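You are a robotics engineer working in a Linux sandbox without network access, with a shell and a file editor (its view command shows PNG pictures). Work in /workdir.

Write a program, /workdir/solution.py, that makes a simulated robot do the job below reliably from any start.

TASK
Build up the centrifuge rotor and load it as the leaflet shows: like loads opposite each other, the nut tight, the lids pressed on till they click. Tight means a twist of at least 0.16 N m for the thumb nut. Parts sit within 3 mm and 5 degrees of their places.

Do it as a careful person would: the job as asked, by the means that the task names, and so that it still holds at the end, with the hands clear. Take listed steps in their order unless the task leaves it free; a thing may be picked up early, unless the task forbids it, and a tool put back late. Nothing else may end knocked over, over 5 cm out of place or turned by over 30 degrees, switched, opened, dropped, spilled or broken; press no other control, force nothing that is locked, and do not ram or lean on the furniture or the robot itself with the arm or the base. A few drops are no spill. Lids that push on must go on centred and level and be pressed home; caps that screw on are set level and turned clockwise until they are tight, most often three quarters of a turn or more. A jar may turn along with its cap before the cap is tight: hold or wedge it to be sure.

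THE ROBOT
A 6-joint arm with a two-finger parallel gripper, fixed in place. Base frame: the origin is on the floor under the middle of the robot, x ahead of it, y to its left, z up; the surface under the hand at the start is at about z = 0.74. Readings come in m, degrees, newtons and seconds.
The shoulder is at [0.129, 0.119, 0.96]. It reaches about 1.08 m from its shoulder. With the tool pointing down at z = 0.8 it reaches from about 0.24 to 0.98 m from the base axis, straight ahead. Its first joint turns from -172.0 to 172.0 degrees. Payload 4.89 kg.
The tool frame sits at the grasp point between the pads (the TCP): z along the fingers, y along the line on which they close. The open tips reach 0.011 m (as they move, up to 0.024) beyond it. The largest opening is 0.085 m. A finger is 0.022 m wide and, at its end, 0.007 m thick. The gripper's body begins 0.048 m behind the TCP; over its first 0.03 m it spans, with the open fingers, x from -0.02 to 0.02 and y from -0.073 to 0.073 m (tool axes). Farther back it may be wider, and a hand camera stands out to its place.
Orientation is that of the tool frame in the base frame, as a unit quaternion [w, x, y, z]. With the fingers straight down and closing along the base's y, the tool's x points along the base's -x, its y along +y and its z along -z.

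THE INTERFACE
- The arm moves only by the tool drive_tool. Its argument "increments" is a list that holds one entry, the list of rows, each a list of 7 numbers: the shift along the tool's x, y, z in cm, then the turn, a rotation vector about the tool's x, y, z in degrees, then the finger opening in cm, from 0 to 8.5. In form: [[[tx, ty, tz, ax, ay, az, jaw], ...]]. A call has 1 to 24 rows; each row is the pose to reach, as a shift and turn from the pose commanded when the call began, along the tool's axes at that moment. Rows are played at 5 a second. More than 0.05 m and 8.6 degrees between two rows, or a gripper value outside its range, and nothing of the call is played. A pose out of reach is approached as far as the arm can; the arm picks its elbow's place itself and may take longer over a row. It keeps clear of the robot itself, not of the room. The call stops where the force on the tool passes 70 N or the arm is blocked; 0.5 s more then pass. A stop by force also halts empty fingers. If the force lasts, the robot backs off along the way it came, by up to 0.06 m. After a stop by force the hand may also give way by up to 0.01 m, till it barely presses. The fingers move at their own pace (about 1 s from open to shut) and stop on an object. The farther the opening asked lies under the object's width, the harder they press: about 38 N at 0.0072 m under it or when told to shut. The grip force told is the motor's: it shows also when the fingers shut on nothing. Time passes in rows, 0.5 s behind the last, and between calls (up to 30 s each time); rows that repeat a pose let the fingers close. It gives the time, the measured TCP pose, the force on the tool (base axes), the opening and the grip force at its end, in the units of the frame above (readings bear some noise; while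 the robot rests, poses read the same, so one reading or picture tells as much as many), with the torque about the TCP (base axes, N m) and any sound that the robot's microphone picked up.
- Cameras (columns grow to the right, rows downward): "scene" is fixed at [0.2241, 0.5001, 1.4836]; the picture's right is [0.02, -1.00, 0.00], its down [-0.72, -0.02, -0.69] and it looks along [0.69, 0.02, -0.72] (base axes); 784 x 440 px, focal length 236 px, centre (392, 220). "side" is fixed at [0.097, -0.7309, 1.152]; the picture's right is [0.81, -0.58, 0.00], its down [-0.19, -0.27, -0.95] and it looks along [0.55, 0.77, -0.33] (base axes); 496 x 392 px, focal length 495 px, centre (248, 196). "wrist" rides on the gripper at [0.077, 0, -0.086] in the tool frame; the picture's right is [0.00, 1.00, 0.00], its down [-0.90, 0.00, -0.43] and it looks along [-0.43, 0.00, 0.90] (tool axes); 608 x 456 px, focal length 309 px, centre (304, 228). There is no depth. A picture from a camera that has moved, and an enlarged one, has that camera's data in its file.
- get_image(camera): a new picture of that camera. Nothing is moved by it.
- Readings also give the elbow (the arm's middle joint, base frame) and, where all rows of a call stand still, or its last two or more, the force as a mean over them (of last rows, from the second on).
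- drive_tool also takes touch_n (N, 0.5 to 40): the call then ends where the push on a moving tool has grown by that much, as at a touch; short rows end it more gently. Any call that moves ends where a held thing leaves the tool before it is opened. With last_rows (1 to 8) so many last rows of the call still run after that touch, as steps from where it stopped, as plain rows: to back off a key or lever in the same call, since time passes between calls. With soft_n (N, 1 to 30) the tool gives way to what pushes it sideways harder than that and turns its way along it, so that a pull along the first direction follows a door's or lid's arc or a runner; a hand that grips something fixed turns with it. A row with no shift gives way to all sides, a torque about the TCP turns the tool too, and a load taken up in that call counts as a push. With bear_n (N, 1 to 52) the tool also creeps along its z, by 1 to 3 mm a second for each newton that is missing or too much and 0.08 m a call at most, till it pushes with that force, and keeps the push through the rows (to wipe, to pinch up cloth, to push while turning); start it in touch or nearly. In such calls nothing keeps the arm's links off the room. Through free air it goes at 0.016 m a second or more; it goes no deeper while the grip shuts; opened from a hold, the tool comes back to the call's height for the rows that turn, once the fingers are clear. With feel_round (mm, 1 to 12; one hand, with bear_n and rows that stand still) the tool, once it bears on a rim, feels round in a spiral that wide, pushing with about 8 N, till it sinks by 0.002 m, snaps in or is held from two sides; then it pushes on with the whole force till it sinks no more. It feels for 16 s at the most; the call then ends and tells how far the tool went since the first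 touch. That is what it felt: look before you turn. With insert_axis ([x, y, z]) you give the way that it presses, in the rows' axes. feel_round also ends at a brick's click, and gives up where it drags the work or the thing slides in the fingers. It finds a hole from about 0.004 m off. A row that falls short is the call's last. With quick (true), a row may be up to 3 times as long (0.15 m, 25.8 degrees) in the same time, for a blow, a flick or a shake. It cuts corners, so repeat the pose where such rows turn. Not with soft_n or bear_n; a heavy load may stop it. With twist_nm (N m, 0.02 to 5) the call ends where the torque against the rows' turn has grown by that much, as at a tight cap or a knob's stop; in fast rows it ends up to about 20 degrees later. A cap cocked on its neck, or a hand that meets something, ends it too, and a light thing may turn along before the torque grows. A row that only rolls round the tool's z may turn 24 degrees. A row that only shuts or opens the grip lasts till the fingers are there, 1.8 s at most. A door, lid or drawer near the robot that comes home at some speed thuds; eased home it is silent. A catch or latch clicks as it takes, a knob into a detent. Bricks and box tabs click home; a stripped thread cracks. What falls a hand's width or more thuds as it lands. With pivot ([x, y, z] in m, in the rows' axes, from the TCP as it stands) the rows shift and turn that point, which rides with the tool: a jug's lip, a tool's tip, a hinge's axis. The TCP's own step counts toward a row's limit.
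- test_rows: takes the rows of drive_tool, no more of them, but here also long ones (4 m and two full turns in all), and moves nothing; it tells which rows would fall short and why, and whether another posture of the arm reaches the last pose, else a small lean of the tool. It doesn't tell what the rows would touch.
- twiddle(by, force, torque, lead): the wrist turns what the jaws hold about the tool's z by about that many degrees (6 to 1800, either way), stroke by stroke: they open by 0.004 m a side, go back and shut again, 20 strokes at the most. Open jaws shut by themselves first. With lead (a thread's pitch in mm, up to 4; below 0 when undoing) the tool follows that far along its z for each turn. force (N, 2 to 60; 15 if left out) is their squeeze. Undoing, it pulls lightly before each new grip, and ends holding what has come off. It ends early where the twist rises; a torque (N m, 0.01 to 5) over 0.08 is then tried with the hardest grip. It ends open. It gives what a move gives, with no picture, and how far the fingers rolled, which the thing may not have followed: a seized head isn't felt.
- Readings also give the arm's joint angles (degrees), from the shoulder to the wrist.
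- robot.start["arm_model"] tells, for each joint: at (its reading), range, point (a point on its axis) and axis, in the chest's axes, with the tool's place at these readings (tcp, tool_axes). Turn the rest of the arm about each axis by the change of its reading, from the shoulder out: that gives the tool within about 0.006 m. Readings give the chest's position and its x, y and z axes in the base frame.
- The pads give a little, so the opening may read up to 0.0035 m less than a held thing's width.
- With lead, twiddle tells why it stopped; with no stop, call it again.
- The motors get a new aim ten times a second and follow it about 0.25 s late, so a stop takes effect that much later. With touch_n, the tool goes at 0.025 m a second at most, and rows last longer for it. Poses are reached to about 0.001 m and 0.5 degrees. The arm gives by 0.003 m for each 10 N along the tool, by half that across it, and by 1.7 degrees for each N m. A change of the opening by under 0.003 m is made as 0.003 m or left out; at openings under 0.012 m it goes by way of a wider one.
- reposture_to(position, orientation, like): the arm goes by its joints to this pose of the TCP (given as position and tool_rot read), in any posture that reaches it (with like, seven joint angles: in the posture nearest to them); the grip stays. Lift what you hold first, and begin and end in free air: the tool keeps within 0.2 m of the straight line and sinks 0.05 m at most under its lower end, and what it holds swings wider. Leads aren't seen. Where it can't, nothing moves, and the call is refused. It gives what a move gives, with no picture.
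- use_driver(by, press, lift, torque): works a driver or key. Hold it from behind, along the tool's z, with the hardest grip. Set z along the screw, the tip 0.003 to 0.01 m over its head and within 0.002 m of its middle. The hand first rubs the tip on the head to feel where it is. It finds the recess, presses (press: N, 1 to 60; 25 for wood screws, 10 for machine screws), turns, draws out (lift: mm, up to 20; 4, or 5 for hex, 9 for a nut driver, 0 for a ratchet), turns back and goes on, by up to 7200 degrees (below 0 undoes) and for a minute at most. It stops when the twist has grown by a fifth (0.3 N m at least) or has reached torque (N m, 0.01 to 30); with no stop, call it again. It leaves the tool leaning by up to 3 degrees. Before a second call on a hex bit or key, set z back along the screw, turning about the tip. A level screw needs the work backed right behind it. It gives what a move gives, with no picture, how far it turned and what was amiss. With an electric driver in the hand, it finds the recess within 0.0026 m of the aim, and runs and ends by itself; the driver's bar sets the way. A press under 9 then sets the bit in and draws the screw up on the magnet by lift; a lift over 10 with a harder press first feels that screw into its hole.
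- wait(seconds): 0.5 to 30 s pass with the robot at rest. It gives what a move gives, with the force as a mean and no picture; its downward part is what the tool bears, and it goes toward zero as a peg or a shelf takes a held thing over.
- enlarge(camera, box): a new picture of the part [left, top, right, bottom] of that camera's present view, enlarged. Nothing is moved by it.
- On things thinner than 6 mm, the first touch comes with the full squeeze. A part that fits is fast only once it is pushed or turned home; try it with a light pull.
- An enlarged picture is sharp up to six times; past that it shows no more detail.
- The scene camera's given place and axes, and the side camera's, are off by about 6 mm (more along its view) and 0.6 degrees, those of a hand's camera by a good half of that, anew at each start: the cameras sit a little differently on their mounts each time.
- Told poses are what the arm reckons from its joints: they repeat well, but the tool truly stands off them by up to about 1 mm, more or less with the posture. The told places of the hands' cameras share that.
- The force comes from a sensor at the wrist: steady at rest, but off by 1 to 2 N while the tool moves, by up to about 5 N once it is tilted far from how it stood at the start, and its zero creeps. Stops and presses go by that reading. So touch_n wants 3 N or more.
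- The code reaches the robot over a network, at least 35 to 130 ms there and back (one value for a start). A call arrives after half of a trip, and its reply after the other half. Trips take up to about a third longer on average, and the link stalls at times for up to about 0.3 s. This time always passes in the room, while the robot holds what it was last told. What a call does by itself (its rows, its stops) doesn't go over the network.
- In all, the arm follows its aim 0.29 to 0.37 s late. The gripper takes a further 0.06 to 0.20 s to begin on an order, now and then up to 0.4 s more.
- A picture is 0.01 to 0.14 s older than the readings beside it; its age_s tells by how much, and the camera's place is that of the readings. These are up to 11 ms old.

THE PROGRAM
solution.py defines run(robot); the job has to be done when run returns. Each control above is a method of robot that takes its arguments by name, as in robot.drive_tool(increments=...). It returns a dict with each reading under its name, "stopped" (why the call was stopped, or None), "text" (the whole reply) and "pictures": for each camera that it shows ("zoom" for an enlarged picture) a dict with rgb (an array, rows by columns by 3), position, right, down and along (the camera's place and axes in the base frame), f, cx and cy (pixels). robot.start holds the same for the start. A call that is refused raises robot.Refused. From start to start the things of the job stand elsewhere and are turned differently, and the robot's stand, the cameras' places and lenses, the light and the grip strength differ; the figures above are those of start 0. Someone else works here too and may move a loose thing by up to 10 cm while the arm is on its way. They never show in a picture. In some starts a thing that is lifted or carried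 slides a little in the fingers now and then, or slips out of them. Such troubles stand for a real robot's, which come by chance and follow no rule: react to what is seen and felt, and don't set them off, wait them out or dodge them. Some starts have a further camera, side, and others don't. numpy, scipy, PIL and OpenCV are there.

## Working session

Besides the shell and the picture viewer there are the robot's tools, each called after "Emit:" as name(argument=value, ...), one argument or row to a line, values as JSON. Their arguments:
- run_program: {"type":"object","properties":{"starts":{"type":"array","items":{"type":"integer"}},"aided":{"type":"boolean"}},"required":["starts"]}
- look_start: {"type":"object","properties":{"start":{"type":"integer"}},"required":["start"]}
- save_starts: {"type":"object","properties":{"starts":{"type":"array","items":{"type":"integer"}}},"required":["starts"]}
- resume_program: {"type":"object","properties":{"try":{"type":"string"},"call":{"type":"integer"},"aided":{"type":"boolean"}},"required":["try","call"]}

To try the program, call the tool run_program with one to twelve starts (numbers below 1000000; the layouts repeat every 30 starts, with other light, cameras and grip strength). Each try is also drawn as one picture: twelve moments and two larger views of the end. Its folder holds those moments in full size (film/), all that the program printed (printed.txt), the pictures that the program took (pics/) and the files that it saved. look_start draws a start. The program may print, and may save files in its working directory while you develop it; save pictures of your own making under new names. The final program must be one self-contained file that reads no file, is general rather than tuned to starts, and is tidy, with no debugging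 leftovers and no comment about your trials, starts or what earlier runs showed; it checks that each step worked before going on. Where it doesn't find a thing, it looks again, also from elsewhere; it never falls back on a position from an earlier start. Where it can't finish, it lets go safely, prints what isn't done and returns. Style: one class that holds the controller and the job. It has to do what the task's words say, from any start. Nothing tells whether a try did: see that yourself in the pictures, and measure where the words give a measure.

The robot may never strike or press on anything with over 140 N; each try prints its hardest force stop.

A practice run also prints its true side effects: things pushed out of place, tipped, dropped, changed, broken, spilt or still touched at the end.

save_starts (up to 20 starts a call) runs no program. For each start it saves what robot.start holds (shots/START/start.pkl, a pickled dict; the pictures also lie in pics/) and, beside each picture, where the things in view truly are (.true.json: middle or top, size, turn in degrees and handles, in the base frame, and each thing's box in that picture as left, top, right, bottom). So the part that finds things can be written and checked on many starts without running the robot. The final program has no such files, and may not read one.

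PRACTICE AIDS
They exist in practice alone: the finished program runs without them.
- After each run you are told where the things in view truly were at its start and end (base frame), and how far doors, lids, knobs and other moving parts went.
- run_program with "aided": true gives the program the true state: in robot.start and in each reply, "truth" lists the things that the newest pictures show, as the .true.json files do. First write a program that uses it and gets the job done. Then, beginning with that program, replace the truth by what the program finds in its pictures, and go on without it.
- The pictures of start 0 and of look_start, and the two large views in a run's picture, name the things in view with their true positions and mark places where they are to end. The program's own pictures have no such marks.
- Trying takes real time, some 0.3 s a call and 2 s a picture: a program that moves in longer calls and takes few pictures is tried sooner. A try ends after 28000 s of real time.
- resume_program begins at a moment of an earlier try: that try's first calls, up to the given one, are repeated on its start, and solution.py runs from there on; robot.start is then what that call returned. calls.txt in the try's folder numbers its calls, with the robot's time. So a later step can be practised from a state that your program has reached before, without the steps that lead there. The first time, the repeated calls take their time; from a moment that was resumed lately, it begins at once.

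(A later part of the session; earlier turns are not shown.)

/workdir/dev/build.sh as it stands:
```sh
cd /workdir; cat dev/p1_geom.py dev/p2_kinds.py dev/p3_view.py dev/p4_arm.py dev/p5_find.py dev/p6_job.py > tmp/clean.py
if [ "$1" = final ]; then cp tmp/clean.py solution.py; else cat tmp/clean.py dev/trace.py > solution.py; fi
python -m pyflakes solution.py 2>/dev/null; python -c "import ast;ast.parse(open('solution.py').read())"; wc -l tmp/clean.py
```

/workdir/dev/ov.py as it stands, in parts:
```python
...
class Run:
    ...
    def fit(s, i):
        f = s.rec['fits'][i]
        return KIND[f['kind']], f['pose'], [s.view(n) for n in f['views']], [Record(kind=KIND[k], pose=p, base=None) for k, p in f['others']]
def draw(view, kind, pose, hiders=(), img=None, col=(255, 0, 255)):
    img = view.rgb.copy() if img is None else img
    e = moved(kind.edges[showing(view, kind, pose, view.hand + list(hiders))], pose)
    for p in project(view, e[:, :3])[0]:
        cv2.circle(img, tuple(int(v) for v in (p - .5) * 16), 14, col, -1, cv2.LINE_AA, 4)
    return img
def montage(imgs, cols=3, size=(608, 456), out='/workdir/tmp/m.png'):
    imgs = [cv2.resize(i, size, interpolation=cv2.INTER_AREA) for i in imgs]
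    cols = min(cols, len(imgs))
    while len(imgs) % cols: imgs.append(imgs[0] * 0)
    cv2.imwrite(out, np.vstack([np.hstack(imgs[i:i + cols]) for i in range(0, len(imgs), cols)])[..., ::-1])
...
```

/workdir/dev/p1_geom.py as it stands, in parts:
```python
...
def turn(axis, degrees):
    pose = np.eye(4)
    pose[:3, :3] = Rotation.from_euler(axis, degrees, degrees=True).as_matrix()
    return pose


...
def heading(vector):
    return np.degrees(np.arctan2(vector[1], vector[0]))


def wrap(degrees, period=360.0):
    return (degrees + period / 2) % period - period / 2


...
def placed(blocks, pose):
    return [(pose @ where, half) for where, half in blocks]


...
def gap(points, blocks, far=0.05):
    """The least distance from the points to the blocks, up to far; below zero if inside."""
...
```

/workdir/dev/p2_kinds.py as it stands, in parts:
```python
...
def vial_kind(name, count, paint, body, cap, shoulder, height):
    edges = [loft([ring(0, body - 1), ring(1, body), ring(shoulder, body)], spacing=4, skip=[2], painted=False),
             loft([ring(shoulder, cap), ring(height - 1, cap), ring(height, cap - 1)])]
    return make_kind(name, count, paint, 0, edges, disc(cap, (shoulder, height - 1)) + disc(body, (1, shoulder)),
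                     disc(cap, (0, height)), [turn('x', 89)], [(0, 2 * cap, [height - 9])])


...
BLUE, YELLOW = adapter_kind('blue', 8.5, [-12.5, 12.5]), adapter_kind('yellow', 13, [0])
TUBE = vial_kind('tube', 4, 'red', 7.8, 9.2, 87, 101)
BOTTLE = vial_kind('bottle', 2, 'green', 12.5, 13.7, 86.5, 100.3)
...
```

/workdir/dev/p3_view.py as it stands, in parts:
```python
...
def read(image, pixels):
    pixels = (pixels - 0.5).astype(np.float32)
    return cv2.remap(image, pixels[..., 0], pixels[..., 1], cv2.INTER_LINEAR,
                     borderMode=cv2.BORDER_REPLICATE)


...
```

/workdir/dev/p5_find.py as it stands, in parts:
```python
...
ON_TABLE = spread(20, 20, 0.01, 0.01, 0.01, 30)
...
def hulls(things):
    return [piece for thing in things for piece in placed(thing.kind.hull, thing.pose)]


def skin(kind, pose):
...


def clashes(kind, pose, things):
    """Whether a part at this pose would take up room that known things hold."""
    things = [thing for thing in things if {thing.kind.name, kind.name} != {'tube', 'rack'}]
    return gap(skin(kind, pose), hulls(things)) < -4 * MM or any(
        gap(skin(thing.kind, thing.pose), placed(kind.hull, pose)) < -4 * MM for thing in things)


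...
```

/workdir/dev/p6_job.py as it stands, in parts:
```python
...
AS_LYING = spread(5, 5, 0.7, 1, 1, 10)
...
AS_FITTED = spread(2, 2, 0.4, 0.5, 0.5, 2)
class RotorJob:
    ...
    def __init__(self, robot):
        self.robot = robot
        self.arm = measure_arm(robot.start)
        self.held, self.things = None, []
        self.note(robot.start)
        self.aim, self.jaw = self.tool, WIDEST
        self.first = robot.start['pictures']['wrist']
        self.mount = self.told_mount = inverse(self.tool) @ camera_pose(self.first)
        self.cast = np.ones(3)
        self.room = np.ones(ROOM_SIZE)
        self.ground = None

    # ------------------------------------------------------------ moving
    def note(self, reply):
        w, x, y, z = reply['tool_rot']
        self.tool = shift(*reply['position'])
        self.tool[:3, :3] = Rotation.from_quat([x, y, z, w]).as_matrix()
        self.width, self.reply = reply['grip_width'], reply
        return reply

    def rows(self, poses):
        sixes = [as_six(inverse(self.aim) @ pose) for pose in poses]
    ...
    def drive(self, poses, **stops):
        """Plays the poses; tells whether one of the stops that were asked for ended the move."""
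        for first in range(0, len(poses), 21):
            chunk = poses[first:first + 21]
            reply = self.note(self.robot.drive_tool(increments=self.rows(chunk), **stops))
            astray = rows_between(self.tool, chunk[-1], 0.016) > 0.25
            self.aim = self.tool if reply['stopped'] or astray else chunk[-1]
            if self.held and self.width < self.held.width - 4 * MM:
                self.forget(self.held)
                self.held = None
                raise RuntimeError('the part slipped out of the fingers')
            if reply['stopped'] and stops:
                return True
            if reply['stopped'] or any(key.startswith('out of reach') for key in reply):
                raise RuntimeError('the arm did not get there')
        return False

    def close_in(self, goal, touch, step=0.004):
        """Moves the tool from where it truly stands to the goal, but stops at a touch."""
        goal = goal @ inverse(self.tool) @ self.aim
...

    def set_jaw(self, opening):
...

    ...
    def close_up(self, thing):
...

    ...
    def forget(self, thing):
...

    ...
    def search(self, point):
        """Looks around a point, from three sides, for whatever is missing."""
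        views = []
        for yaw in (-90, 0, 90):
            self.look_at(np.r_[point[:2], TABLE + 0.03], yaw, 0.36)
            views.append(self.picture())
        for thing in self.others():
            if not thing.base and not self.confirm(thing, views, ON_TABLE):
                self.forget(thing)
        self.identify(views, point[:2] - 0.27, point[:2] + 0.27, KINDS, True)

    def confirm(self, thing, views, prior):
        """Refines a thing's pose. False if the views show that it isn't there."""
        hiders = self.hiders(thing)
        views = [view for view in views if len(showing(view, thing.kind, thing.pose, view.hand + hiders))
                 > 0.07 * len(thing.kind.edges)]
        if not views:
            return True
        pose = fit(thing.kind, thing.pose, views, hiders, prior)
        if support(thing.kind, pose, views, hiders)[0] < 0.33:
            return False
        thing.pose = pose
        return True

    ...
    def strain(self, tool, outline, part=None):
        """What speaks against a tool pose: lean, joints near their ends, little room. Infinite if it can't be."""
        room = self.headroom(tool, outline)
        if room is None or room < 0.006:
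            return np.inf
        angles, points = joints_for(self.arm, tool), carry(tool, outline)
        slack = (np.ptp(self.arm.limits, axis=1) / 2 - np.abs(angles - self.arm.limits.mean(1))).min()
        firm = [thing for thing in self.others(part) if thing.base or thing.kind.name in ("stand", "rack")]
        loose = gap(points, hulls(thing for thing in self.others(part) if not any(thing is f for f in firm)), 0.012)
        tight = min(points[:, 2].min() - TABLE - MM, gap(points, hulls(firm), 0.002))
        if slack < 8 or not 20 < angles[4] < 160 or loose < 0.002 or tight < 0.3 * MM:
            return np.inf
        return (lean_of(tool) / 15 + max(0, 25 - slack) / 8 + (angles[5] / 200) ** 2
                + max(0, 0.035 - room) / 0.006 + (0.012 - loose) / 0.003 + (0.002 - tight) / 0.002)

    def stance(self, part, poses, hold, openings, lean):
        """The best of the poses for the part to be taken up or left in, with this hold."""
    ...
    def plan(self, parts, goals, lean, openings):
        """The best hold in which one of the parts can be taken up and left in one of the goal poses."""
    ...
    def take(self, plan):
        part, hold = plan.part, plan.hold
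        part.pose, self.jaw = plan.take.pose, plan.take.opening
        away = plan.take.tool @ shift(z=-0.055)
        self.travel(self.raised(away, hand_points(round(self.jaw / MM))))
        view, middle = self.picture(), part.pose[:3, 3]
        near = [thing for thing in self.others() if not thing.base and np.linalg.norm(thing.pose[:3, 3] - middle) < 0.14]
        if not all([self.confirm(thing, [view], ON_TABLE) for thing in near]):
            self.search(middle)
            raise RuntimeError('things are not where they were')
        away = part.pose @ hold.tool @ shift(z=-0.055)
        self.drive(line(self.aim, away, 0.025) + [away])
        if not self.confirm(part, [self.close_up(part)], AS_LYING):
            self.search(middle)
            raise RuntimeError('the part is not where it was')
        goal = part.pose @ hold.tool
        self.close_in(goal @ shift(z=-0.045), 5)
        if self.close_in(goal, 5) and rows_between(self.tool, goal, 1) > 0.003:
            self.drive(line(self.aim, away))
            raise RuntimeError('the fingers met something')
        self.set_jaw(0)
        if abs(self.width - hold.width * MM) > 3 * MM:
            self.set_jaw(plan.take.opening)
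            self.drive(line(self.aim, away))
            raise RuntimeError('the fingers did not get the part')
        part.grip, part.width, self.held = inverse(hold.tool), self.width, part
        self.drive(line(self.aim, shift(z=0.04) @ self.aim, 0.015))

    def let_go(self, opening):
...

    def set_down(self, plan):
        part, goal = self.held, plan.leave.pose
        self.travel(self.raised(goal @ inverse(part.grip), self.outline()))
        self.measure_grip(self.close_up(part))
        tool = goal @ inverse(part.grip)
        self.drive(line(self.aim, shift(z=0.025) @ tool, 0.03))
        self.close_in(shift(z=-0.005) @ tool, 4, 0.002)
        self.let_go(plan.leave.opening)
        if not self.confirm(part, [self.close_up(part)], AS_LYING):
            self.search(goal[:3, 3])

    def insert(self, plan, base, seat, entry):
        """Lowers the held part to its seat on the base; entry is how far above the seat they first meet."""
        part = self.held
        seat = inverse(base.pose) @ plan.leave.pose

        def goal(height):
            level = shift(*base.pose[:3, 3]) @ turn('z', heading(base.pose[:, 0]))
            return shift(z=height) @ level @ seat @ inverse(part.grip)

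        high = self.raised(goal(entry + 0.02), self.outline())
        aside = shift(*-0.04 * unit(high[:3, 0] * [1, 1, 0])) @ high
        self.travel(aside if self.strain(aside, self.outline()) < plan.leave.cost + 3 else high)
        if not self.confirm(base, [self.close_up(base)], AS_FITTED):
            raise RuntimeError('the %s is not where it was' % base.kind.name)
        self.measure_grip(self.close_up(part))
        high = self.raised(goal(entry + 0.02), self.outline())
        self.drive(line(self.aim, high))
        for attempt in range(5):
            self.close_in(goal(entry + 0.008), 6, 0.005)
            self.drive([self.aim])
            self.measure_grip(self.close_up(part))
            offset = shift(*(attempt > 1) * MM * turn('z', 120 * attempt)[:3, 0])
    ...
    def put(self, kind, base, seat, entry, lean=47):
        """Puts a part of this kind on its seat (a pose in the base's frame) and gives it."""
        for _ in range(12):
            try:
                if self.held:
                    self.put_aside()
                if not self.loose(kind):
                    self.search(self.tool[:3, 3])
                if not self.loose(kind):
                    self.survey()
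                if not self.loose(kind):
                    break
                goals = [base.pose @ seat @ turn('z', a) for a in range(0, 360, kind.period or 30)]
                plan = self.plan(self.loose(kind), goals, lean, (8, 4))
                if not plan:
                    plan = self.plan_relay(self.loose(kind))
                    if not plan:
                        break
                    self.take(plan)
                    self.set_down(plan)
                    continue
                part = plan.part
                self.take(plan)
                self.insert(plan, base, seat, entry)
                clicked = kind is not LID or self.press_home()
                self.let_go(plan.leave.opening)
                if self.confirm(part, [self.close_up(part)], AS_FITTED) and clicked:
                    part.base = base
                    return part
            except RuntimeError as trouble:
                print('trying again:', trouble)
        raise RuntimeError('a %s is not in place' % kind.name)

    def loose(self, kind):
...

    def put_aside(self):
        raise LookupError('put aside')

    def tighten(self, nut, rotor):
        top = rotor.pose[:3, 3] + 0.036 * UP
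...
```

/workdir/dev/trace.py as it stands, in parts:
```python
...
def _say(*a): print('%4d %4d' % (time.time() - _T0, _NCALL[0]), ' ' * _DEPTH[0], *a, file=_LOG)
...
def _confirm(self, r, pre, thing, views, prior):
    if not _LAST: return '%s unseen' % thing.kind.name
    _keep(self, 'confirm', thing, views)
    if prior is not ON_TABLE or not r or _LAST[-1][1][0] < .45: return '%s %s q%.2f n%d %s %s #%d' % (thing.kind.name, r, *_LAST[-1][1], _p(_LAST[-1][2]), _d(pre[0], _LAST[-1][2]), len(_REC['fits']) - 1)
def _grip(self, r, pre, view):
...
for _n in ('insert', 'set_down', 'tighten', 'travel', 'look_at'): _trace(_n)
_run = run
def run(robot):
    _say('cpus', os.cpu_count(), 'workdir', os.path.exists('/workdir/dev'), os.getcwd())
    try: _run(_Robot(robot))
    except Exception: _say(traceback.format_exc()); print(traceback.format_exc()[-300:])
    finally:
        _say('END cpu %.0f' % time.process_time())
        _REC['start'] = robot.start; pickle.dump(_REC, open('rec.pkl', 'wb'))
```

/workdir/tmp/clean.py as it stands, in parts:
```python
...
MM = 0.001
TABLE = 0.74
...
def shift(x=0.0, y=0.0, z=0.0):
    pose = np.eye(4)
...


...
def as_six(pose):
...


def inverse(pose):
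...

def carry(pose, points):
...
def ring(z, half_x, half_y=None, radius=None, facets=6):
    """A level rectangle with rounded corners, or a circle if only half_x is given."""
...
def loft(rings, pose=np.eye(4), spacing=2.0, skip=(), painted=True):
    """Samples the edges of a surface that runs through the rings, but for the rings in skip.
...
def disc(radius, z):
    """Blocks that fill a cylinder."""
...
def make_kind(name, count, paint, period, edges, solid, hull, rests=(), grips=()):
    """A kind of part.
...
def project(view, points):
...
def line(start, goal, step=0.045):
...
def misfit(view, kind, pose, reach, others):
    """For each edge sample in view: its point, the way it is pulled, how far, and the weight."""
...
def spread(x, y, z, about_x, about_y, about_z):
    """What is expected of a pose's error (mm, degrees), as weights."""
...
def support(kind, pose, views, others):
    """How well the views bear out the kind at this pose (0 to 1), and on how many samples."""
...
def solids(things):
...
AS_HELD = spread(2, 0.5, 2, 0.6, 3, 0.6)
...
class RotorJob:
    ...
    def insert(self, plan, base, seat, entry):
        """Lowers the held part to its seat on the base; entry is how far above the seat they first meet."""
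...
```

View /workdir/tmp/m.png

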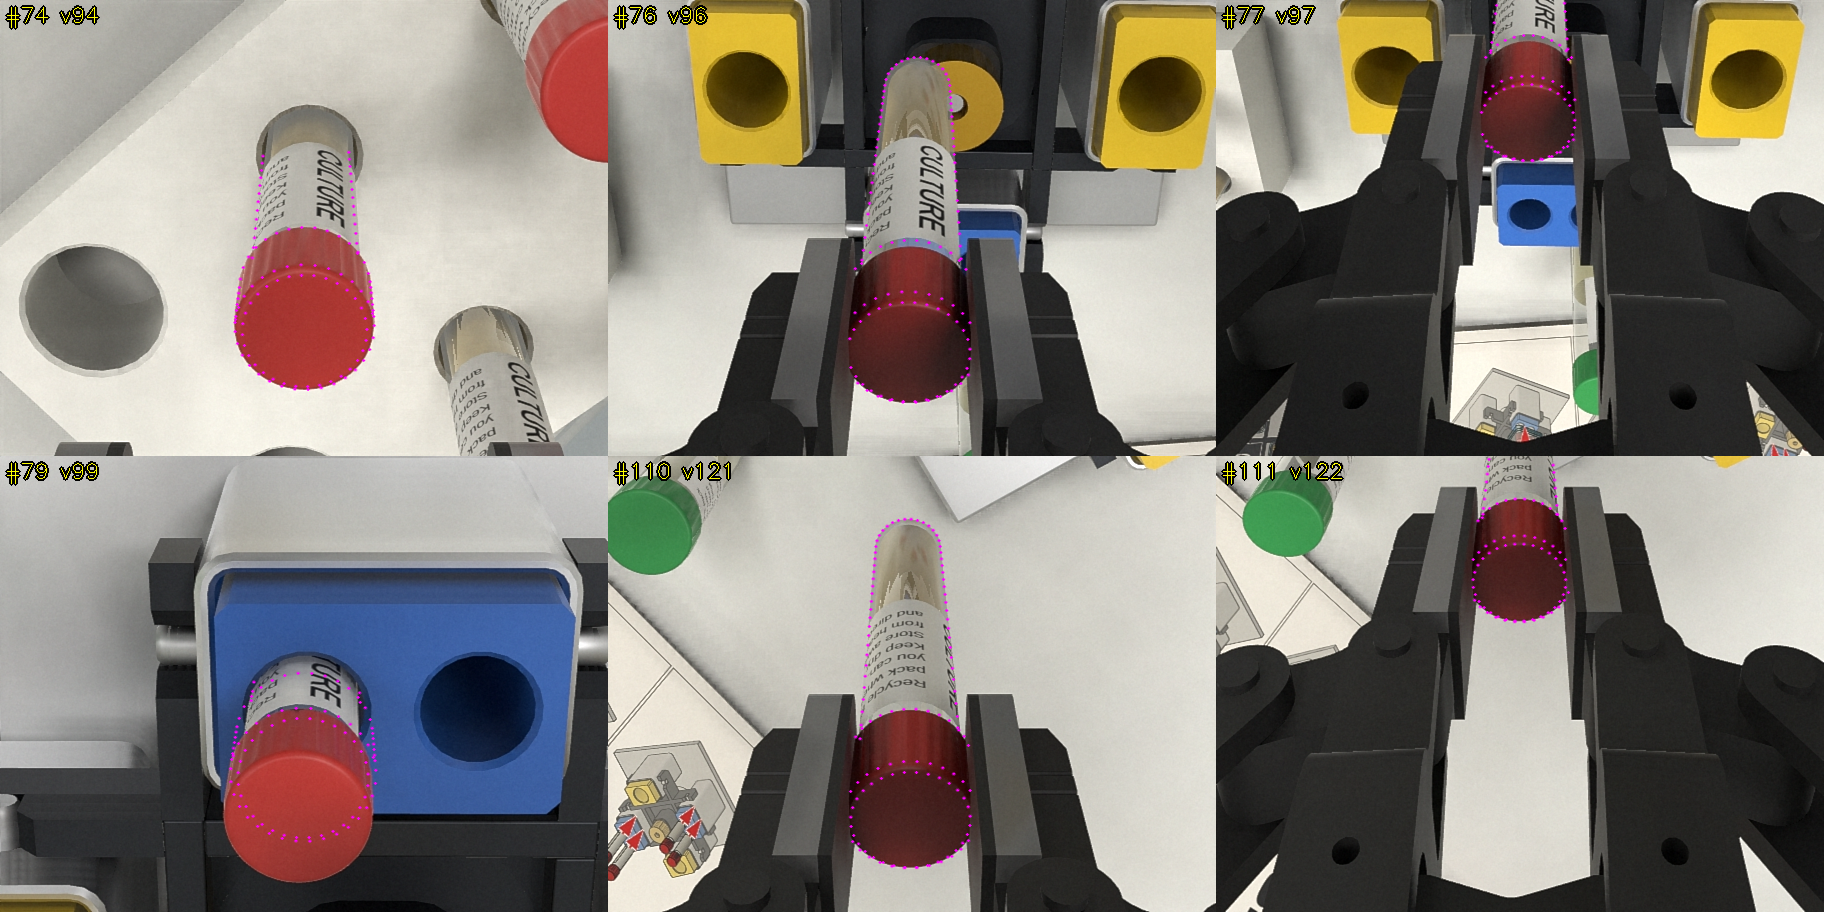

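```bash
cd /workdir && cat > tmp/t6.py <<'E'
import sys; sys.path.insert(0,'dev')
from ov import *
r=Run('012_start2'); imgs=[]
for i in (92,101,94,103,96,105):
    kind,pose,views,others=r.fit(i); v=views[0]
    p=project(v,carry(pose,[0,0,.09]))[0].astype(int)
    x0=np.clip(p[0]-152,0,304); y0=np.clip(p[1]-130,0,228)
    big=Record(**vars(v)); big.rgb=cv2.resize(v.rgb[y0:y0+228,x0:x0+304],None,fx=2,fy=2,interpolation=cv2.INTER_CUBIC); big.f=v.f*2; big.centre=(v.centre-[x0,y0])*2
    imgs.append(draw(big,kind,pose,solids(others),col=(0,255,255)))
montage(imgs)
E
python tmp/t6.py; cat shots/0/pics/*wrist*.true.json 2>/dev/null | head -50; ls shots | head -3; ls shots/0 shots/0/pics
```

```text
{"time_s": 0.0, "things": [{"name": "rotor stand", "centre": [0.588, 0.177, 0.787], "size": [0.19, 0.19, 0.095], "yaw": 29.0, "tilt": 0, "foot_top_z": [0.74, 0.835], "box": [393, 161, 564, 310]}, {"name": "centrifuge rotor", "centre": [0.604, 0.607, 0.758], "size": [0.162, 0.162, 0.036], "yaw": 131.0, "tilt": 0, "foot_top_z": [0.74, 0.776]}, {"name": "rotor bucket", "centre": [0.421, 0.241, 0.773], "size": [0.074, 0.04, 0.066], "yaw": -91.0, "tilt": 0, "foot_top_z": [0.74, 0.806], "box": [538, 110, 608, 157]}, {"name": "tube adapter", "centre": [0.762, 0.128, 0.776], "size": [0.051, 0.033, 0.073], "yaw": -11.0, "tilt": 0, "foot_top_z": [0.74, 0.813], "box": [410, 333, 444, 390]}, {"name": "culture tube", "centre": [0.655, -0.031, 0.795], "size": [0.018, 0.018, 0.101], "yaw": -95.0, "tilt": 0, "foot_top_z": [0.745, 0.846], "box": [328, 297, 346, 345]}, {"name": "culture tube", "centre": [0.651, -0.081, 0.795], "size": [0.018, 0.018, 0.101], "yaw": -95.0, "tilt": 0, "foot_top_z": [0.745, 0.846], "box": [290, 295, 305, 342]}, {"name": "rotor bucket", "centre": [0.564, 0.382, 0.773],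 "size": [0.074, 0.04, 0.066], "yaw": -93.0, "tilt": 0, "foot_top_z": [0.74, 0.806]}, {"name": "tube adapter", "centre": [0.452, -0.057, 0.776], "size": [0.051, 0.033, 0.073], "yaw": 128.0, "tilt": 0, "foot_top_z": [0.74, 0.813], "box": [292, 131, 348, 194]}, {"name": "culture tube", "centre": [0.707, -0.035, 0.795], "size": [0.018, 0.018, 0.101], "yaw": -95.0, "tilt": 0, "foot_top_z": [0.745, 0.846], "box": [324, 325, 340, 374]}, {"name": "culture tube", "centre": [0.703, -0.085, 0.795], "size": [0.018, 0.018, 0.101], "yaw": -95.0, "tilt": 0, "foot_top_z": [0.745, 0.846], "box": [287, 339, 302, 372]}, {"name": "rotor bucket", "centre": [0.783, 0.442, 0.773], "size": [0.074, 0.04, 0.066], "yaw": -52.0, "tilt": 0, "foot_top_z": [0.74, 0.806], "box": [587, 341, 608, 378]}, {"name": "tube adapter", "centre": [0.777, 0.236, 0.776], "size": [0.051, 0.033, 0.073], "yaw": -21.0, "tilt": 0, "foot_top_z": [0.74, 0.813], "box": [493, 336, 517, 357]}, {"name": "specimen bottle", "centre": [0.469, -0.32, 0.79], "size": [0.027, 0.027, 0.1], "yaw": -103.0, "tilt": 0, "foot_top_z": [0.74, 0.84], "box": [39, 158, 120, 205]}, {"name": "rotor bucket", "centre": [0.439, 0.58, 0.773], "size": [0.074, 0.04, 0.066], "yaw": -103.0, "tilt": 0, "foot_top_z": [0.74, 0.806]}, {"name": "tube adapter", "centre": [0.845, -0.176, 0.776], "size": [0.051, 0.033, 0.073], "yaw": 89.0, "tilt": 0, "foot_top_z": [0.74, 0.813], "box": [222, 368, 261, 420]}, {"name": "specimen bottle", "centre": [0.586, -0.052, 0.79], "size": [0.027, 0.027, 0.1], "yaw": -108.0, "tilt": 0, "foot_top_z": [0.74, 0.84], "box": [310, 241, 334, 300]}]}0
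1
10
shots/0:
pics
start.pkl

shots/0/pics:
000_scene.json
000_scene.png
000_scene.true.json
000_side.json
000_side.png
000_side.true.json
000_wrist.json
000_wrist.png
000_wrist.true.json
```

View /workdir/tmp/m.png

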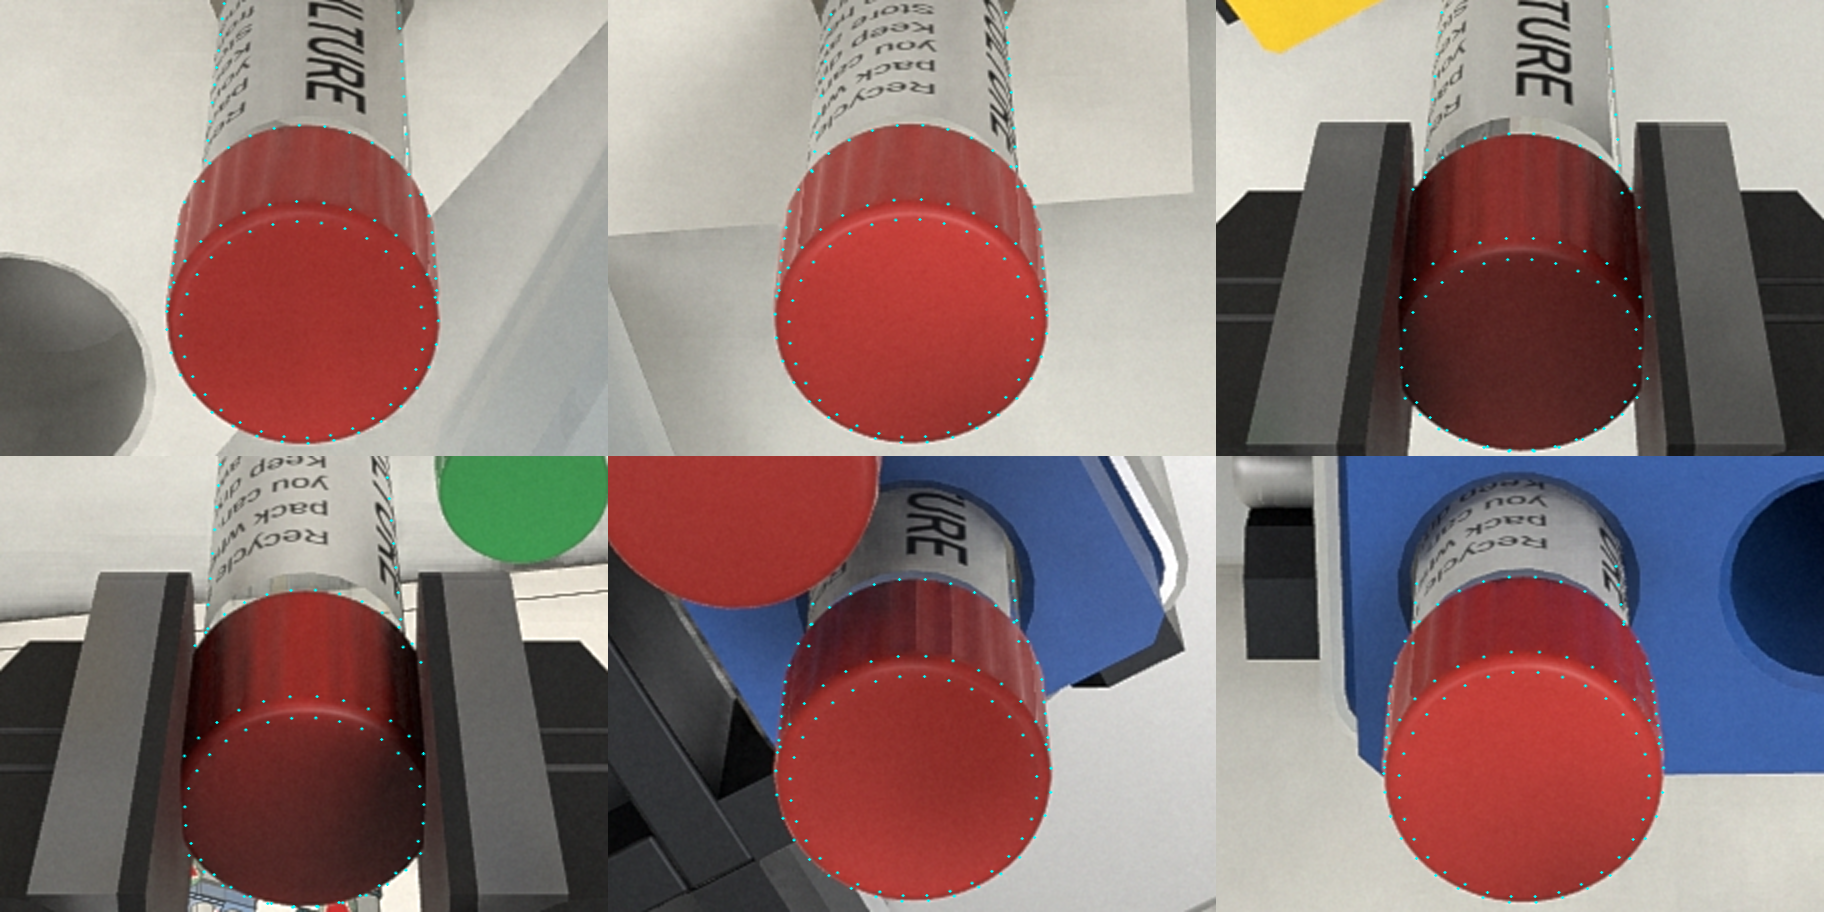

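```bash
cd /workdir && cat > tmp/t7.py <<'E'
import sys; sys.path.insert(0,'dev')
from ov import *
r=Run('012_start2')
def vial(body,cap,sh,h,b,b0):
    a=np.radians([0,22.5,45,67.5,90])
    edges=[loft([ring(0,body-b0),ring(b0,body),ring(sh,body)],spacing=4,skip=[2],painted=False),
           loft([ring(sh,cap)]+[ring(h-b+b*np.sin(t),cap-b+b*np.cos(t)) for t in a])]
    return make_kind('tube',4,'red',0,edges,disc(cap,(sh,h-1))+disc(body,(1,sh)),disc(cap,(0,h)))
data=[]
for i,z in ((74,4.4),(92,4.4),(101,4.4),(108,4.4),(96,20.8),(105,20.8),(76,None),(94,None),(103,None),(110,None)):
    k,pose,views,others=r.fit(i)
    if z: pose=shift(*pose[:2,3],TABLE+z*MM)
    data.append((pose,views[0],solids(others),z))
def cost(p,show=False):
    k=vial(*p); c=0
    for pose,v,oth,z in data:
        if z: q=fit(k,pose,[v],oth,spread(5,5,.2,1,1,1),reaches=(3,2,1.2,.8,.5))
        else: q=fit(k,pose,[v],oth,AS_HELD,v.tool@shift(z=.016),(2,1.2,.8,.6,.5))
        f=misfit(v,k,q,.5*MM,oth); m=np.exp(-(f.gap/.00012)**2)*(f.met>.2)
        c-=m.mean()
        if show: print(z,'%.2f'%m.mean(),support(k,q,[v],oth),(q[:3,3]*1e3).round(1), (as_six(inverse(v.tool)@q)[:3]*1e3).round(1), (inverse(v.tool)@q)[:3,2].round(3))
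    return c
p=np.array([7.8,9.2,87,101,1.0,1.0]); best=cost(p,1)
for st in (.4,.2,.1):
  for rep in range(2):
    for j in (0,1,2,4,5):
        for s in (-1,1):
            while 1:
                q=p.copy(); q[j]+=s*st*(.5 if j<2 else 1)
                if q[4]<.1 or q[5]<.1: break
                c=cost(q)
                if c<best-1e-4: p,best=q,c
                else: break
    print(p,best)
cost(p,1)
E
time python tmp/t7.py
```

```text
4.4 0.44 (np.float64(0.6722062592381648), 71) [661.9   8.3 744.5] [  0.9  -3.  164.5] [ 0.001  0.018 -1.   ]
4.4 0.55 (np.float64(0.8478981332258785), 72) [713.9  11.7 744.5] [  2.5  -0.9 165.1] [-0.032 -0.003 -0.999]
4.4 0.61 (np.float64(0.8858863287654165), 71) [715.5  61.1 744.5] [ -0.9   2.3 164.5] [ 0.    -0.015 -1.   ]
4.4 0.57 (np.float64(0.8536877479273822), 72) [663.2  61.1 744.5] [ -2.1   0.5 162.7] [ 0.005 -0.011 -1.   ]
20.8 0.58 (np.float64(0.8568841887738785), 54) [553.  246.7 760.9] [  0.7  -2.6 163.6] [-0.003  0.018 -1.   ]
20.8 0.63 (np.float64(0.8471581434415871), 52) [684.2 220.3 760.9] [ -0.4  -2.9 164.6] [ 0.002  0.027 -1.   ]
None 0.66 (np.float64(0.33465051576770977), 79) [592.3 224.  888.1] [  1.2   0.8 106. ] [ 0.023 -0.012 -1.   ]
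None 0.41 (np.float64(0.32971516012875285), 83) [573.3 281.6 884.1] [  0.9  -0.3 109.1] [-0.004 -0.    -1.   ]
None 0.44 (np.float64(0.42489634719761893), 83) [723.9 218.8 884.7] [  1.1  -1.3 109.3] [-0.013  0.01  -1.   ]
None 0.48 (np.float64(0.42583893363889336), 82) [707.3 281.3 884.4] [ -1.3  -1.5 109.2] [ 0.     0.014 -1.   ]
[  8.2   9.4  87.4 101.    1.4   0.2] -7.189226662379929
[  8.2   9.4  87.4 101.    1.    0.2] -7.202854750373922
[  8.2   9.4  87.4 101.    1.2   0.2] -7.233775542005848
[  8.1   9.3  87.4 101.    1.    0.6] -7.481060419684072
[  8.1   9.3  87.4 101.    1.    0.6] -7.481060419684072
[  8.1   9.3  87.4 101.    1.    0.6] -7.481060419684072
4.4 0.67 (np.float64(0.7868986759445362), 69) [662.7   9.4 744.4] [  1.1  -1.7 164.6] [ 0.001  0.004 -1.   ]
4.4 0.85 (np.float64(0.9422756759043045), 68) [715.9   9.1 744.4] [ -0.8  -0.9 165.2] [ 0.004 -0.002 -1.   ]
4.4 0.70 (np.float64(0.8994608885099783), 69) [716.6  60.2 744.4] [ -2.1   1.5 164.6] [ 0.013 -0.007 -1.   ]
4.4 0.57 (np.float64(0.8418371589332233), 69) [664.5  60.8 744.4] [ -3.4   0.2 162.8] [ 0.019 -0.008 -1.   ]
20.8 0.79 (np.float64(0.9340463646328151), 52) [552.3 247.4 760.9] [  0.4  -1.6 163.6] [ 0.002  0.007 -1.   ]
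20.8 0.70 (np.float64(0.8887433371137249), 51) [684.7 221.3 760.9] [ -0.9  -1.8 164.6] [ 0.009  0.015 -1.   ]
None 0.77 (np.float64(0.5684031972211957), 79) [594.2 224.  883.8] [ -0.7   0.8 110.3] [ 0.003 -0.012 -1.   ]
None 0.75 (np.float64(0.7519329227106956), 82) [573.9 282.5 883.6] [-1.000e-01 -4.000e-01  1.096e+02] [ 0.004  0.001 -1.   ]
None 0.85 (np.float64(0.6283440032399563), 80) [724.5 219.  884.4] [  0.4  -1.1 109.6] [-0.007  0.01  -1.   ]
None 0.81 (np.float64(0.6339613394464951), 82) [707.6 281.8 884.2] [ -1.9  -1.5 109.4] [ 0.007  0.014 -1.   ]
real	0m12.841s
user	0m12.731s
sys	0m0.476s
```

```bash
cd /workdir && cat > tmp/edit1.py <<'E'
import re
def sub(path, old, new, n=1):
    s = open(path).read()
    assert s.count(old) >= 1, (path, old)
    open(path, 'w').write(s.replace(old, new, n))
K, F, J, T = 'dev/p2_kinds.py', 'dev/p5_find.py', 'dev/p6_job.py', 'dev/trace.py'
sub(K, """    edges = [loft([ring(0, body - 1), ring(1, body), ring(shoulder, body)], spacing=4, skip=[2], painted=False),
             loft([ring(shoulder, cap), ring(height - 1, cap), ring(height, cap - 1)])]""",
"""    crown = [ring(height - 1 + np.sin(a), cap - 1 + np.cos(a)) for a in np.linspace(0, np.pi / 2, 5)]
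    edges = [loft([ring(0, body - 0.6), ring(0.6, body), ring(shoulder, body)], spacing=4, skip=[2], painted=False),
             loft([ring(shoulder, cap), *crown])]""")
sub(K, "7.8, 9.2, 87, 101)", "8.05, 9.3, 87.4, 101)")
sub(F, '''    things = [thing for thing in things if {thing.kind.name, kind.name} != {'tube', 'rack'}]
    return gap(skin(kind, pose), hulls(things)) < -4 * MM or any(
        gap(skin(thing.kind, thing.pose), placed(kind.hull, pose)) < -4 * MM for thing in things)
''', '''    def body(kind, pose):
        return np.vstack([skin(kind, pose), *[where[:3, 3] for where, _ in placed(kind.hull, pose)]])

    things = [thing for thing in things if {thing.kind.name, kind.name} != {'tube', 'rack'}]
    return gap(body(kind, pose), hulls(things)) < -3 * MM or any(
        gap(body(thing.kind, thing.pose), placed(kind.hull, pose)) < -3 * MM for thing in things)
''')
sub(J, """        self.width, self.reply = reply['grip_width'], reply
""", """        self.width, self.reply = reply['grip_width'], reply
        if self.held:
            self.held.pose = self.tool @ self.held.grip
""")
sub(J, """                self.forget(self.held)
                self.held = None
""", """                self.forget(self.held)
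                self.held, self.mishap = None, self.held.pose[:3, 3]
""")
sub(J, "        self.ground = None\n", "        self.ground = self.mishap = None\n")
sub(J, """            if not thing.base and not self.confirm(thing, views, ON_TABLE):
                self.forget(thing)""", """            if not thing.base and self.confirm(thing, views, ON_TABLE) < 0.25:
                self.forget(thing)""")
sub(J, '''        """Refines a thing's pose. False if the views show that it isn't there."""''', '''        """Refines a thing's pose, and tells how well the views bear it out (1 if they don't show the place)."""''')
sub(J, """            return True
        pose = fit(thing.kind, thing.pose, views, hiders, prior)
        if support(thing.kind, pose, views, hiders)[0] < 0.33:
            return False
        thing.pose = pose
        return True
""", """            return 1.0
        pose = fit(thing.kind, thing.pose, views, hiders, prior)
        score = support(thing.kind, pose, views, hiders)[0]
        if score > 0.33:
            thing.pose = pose
        return score
""")
sub(J, "hulls(firm), 0.002))", "hulls(firm), 0.005))")
sub(J, "(0.012 - loose) / 0.003 + (0.002 - tight) / 0.002)", "(0.012 - loose) / 0.003 + (1 - tight / 0.005) ** 2)")
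sub(J, """        if not all([self.confirm(thing, [view], ON_TABLE) for thing in near]):
            self.search(middle)
""", """        self.mishap = middle
        if min(self.confirm(thing, [view], ON_TABLE) for thing in near) < 0.18:
""")
sub(J, """        if not self.confirm(part, [self.close_up(part)], AS_LYING):
            self.search(middle)
""", """        if self.confirm(part, [self.close_up(part)], AS_LYING) < 0.36:
""")
sub(J, """        self.set_jaw(0)
        if abs(self.width""", """        self.set_jaw((hold.width - 10) * MM)
        if abs(self.width""")
sub(J, """self.width, part
""", """self.width, part
        part.origin, self.mishap = plan.take, None
""")
sub(J, """    def set_down(self, plan):
        part, goal = self.held, plan.leave.pose
""", """    def set_down(self, stance):
        part, goal = self.held, stance.pose
""")
sub(J, """        self.drive(line(self.aim, shift(z=0.025) @ tool, 0.03))
        self.close_in(shift(z=-0.005) @ tool, 4, 0.002)
        self.let_go(plan.leave.opening)
        if not self.confirm(part, [self.close_up(part)], AS_LYING):
            self.search(goal[:3, 3])
""", """        self.drive(line(self.aim, shift(z=0.05) @ tool, 0.03))
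        self.close_in(shift(z=0.006) @ tool, 5)
        self.close_in(shift(z=-0.005) @ tool, 4, 0.0015)
        self.let_go(stance.opening)
        part.pose = shift(*part.pose[:2, 3] - goal[:2, 3]) @ goal
        if self.confirm(part, [self.close_up(part)], AS_LYING) < 0.36:
            self.mishap = goal[:3, 3]
""")
sub(J, """        if not self.confirm(base, [self.close_up(base)], AS_FITTED):
""", """        if self.confirm(base, [self.close_up(base)], AS_FITTED) < 0.36:
            self.mishap = base.pose[:3, 3]
""")
sub(J, """                    self.put_aside()
                if not self.loose(kind):
                    self.search(self.tool[:3, 3])
""", """                    self.set_down(self.held.origin)
                if self.mishap is not None:
                    self.search(self.mishap)
                    self.mishap = None
""")
sub(J, "self.set_down(plan)\n", "self.set_down(plan.leave)\n")
sub(J, """                if self.confirm(part, [self.close_up(part)], AS_FITTED) and clicked:""",
"""                part.pose = level(base.pose) @ plan.seat
                if self.confirm(part, [self.close_up(part)], AS_FITTED) > 0.36 and clicked:""")
sub(J, """        seat = inverse(base.pose) @ plan.leave.pose

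        def goal(height):
            level = shift(*base.pose[:3, 3]) @ turn('z', heading(base.pose[:, 0]))
            return shift(z=height) @ level @ seat @ inverse(part.grip)
""", """
        def goal(height):
            return shift(z=height) @ level(base.pose) @ plan.seat @ inverse(part.grip)
""")
sub(J, "def insert(self, plan, base, seat, entry):", "def insert(self, plan, base, entry):")
sub(J, """                part = plan.part
                self.take(plan)
                self.insert(plan, base, seat, entry)""", """                part, plan.seat = plan.part, inverse(level(base.pose)) @ plan.leave.pose
                self.take(plan)
                self.insert(plan, base, entry)""")
sub(J, "goals = [base.pose @ seat", "goals = [level(base.pose) @ seat")
sub(J, """    def put_aside(self):
        raise LookupError('put aside')

""", "")
sub(J, """        self.set_jaw(0)
        self.drive(line(self.aim, self.aim @ turn('z', 7.9), 1)[-1:], twist_nm=0.3)
""", "")
sub('dev/p1_geom.py', """def wrap(""", """def level(pose):
    \"\"\"The pose without its tilt.\"\"\"
    return shift(*pose[:3, 3]) @ turn('z', heading(pose[:, 0]))


def wrap(""")
sub(T, "if prior is not ON_TABLE or not r or _LAST[-1][1][0] < .45: return '%s %s q%.2f n%d %s %s #%d' % (thing.kind.name, r, ", "if prior is not ON_TABLE or r < .45: return '%s q%.2f n%d %s %s #%d' % (thing.kind.name, ")
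sub(T, "if not _LAST: return '%s unseen' % thing.kind.name", "if not _LAST: return prior is not ON_TABLE and '%s UNSEEN' % thing.kind.name")
sub(T, "_say('END cpu %.0f' % time.process_time())", "import resource; _say('END cpu %.0f rss %d MB' % (time.process_time(), resource.getrusage(0).ru_maxrss / 1024))")
sub(T, "print(traceback.format_exc()[-300:])", "print(traceback.format_exc()[-100:])")
sub(T, "_run = run\n", "_run = run\n_print = print\ndef print(*a, **k):\n    if 'file' in k or not str(a[0]).startswith('trying'): _print(*a, **k)\n")
E
python tmp/edit1.py && sh dev/build.sh && grep -n "level" dev/p3_view.py dev/p5_find.py | head -20; python dev/ov.py 012_start11 51 52 53 v57 v58 v59; grep -n "held thing left" runs/012_start11/log.txt; ls runs/012_start11/film
```

```text
1304 tmp/clean.py
dev/p3_view.py:22:    level = max(-1, int(round(2 * np.log2(sigma))))
dev/p3_view.py:23:    if level not in view.made:
dev/p3_view.py:24:        view.made[level] = cv2.GaussianBlur(view.rgb * np.uint16(64), (0, 0), 2 ** (level / 2))
dev/p3_view.py:25:    return view.made[level]
dev/p5_find.py:12:        level = cv2.GaussianBlur(view.rgb, (0, 0), 0.7) / view.white.astype(np.float32)
dev/p5_find.py:13:        hue, sat, value = cv2.split(cv2.cvtColor(level, cv2.COLOR_RGB2HSV))
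dev/p5_find.py:34:    """How the edges in a view run if they are level, as the cosine and sine of twice the angle."""
dev/p5_find.py:120:def level_map(patch, level, name):
dev/p5_find.py:121:    """The mean of the views' edge runs, or of a colour, at a level over a patch of the table."""
dev/p5_find.py:122:    if (level, name) not in patch.maps:
dev/p5_find.py:123:        grid = np.r_[patch.low, TABLE + level * RISE], [CELL, 0, 0], [0, CELL, 0], patch.size
dev/p5_find.py:130:            count = level_map(patch, level, 'free')[0] + 80
dev/p5_find.py:132:        patch.maps[level, name] = layers
dev/p5_find.py:133:    return patch.maps[level, name]
dev/p5_find.py:150:        return [layer[row:row + height, col:col + width] for layer in level_map(patch, round(edge[2] / RISE), name)]
105: 658  171     . drive_tool {} z 227.2 [-0.1, 0.5, 0.0] [-0.12, -0.05, 0.0] 0.0 stopped in row 10: the held thing left the tool; the commanded pose is {'heard': 'thud'}
113: 675  180    . drive_tool {} z 119.3 [0.1, 0.4, -0.4] [-0.07, 0.0, 0.0] 0.0272 stopped in row 3: the held thing left the tool; the commanded pose is  
00_0s.png
01_16s.png
02_43s.png
03_74s.png
04_126s.png
05_152s.png
06_188s.png
07_338s.png
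08_439s.png
09_532s.png
10_662s.png
11_740s.png
```

View /workdir/tmp/m.png

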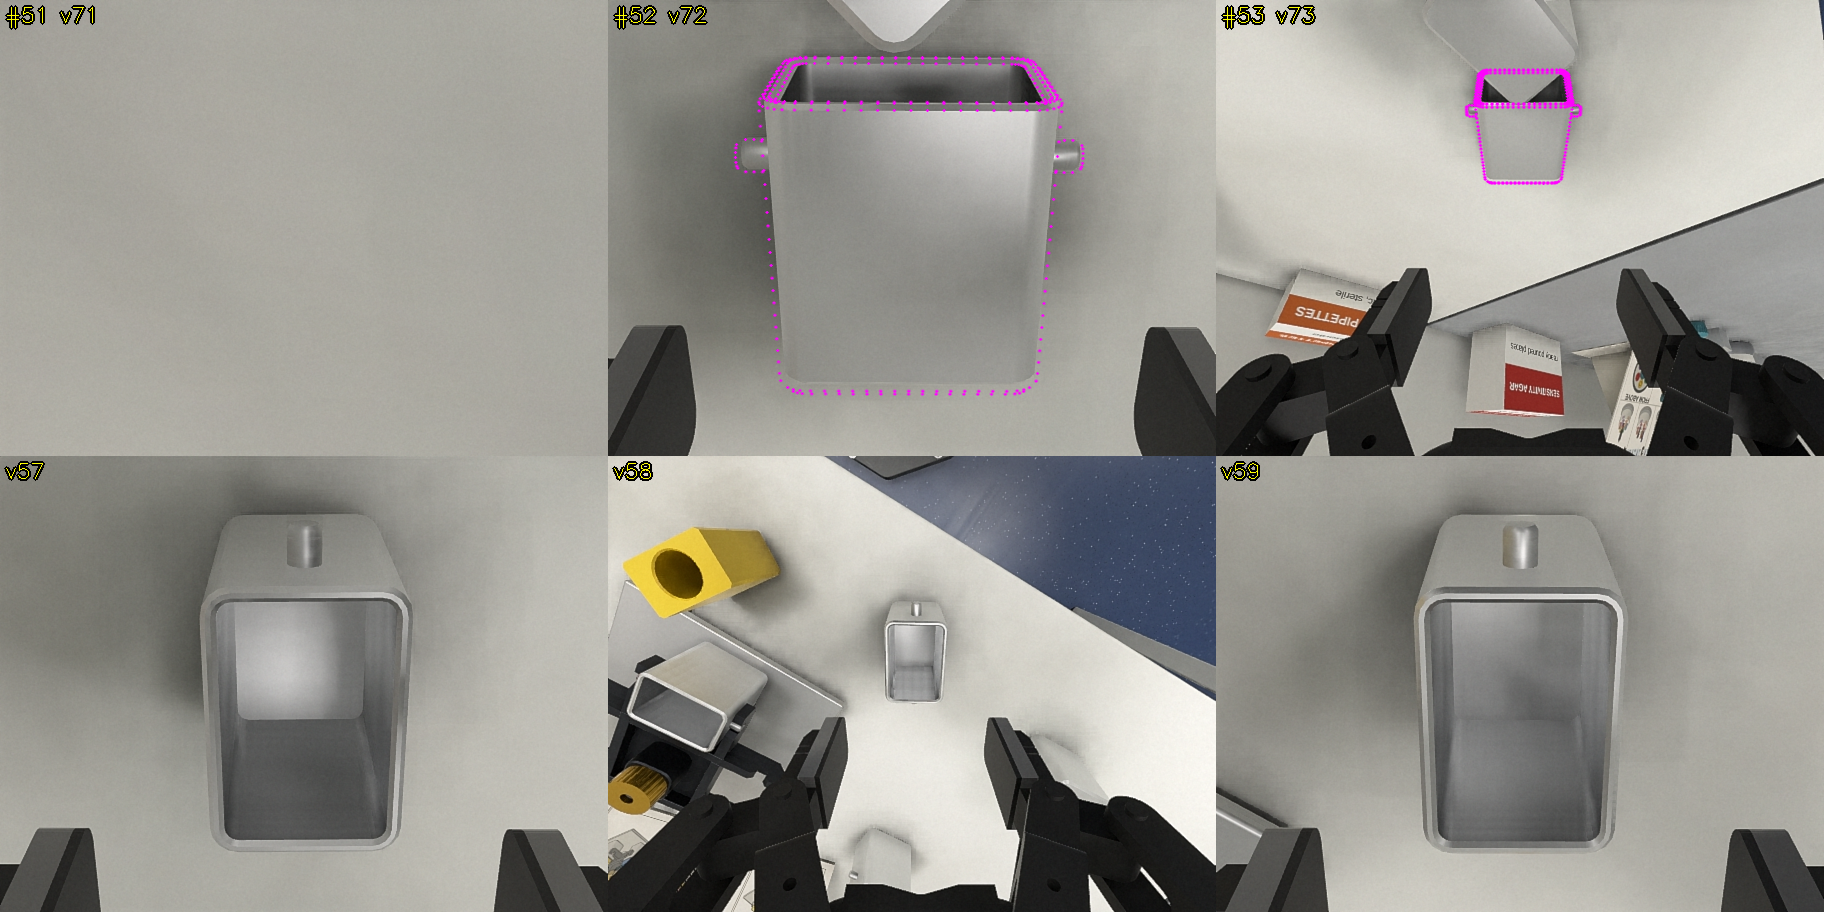

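```bash
cd /workdir && (nohup sh -c 'for i in $(seq 1 200); do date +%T; free -m | sed -n 2p; uptime; sleep 30; done' > tmp/mon.txt 2>&1 &)
```

```text
(no output)
```

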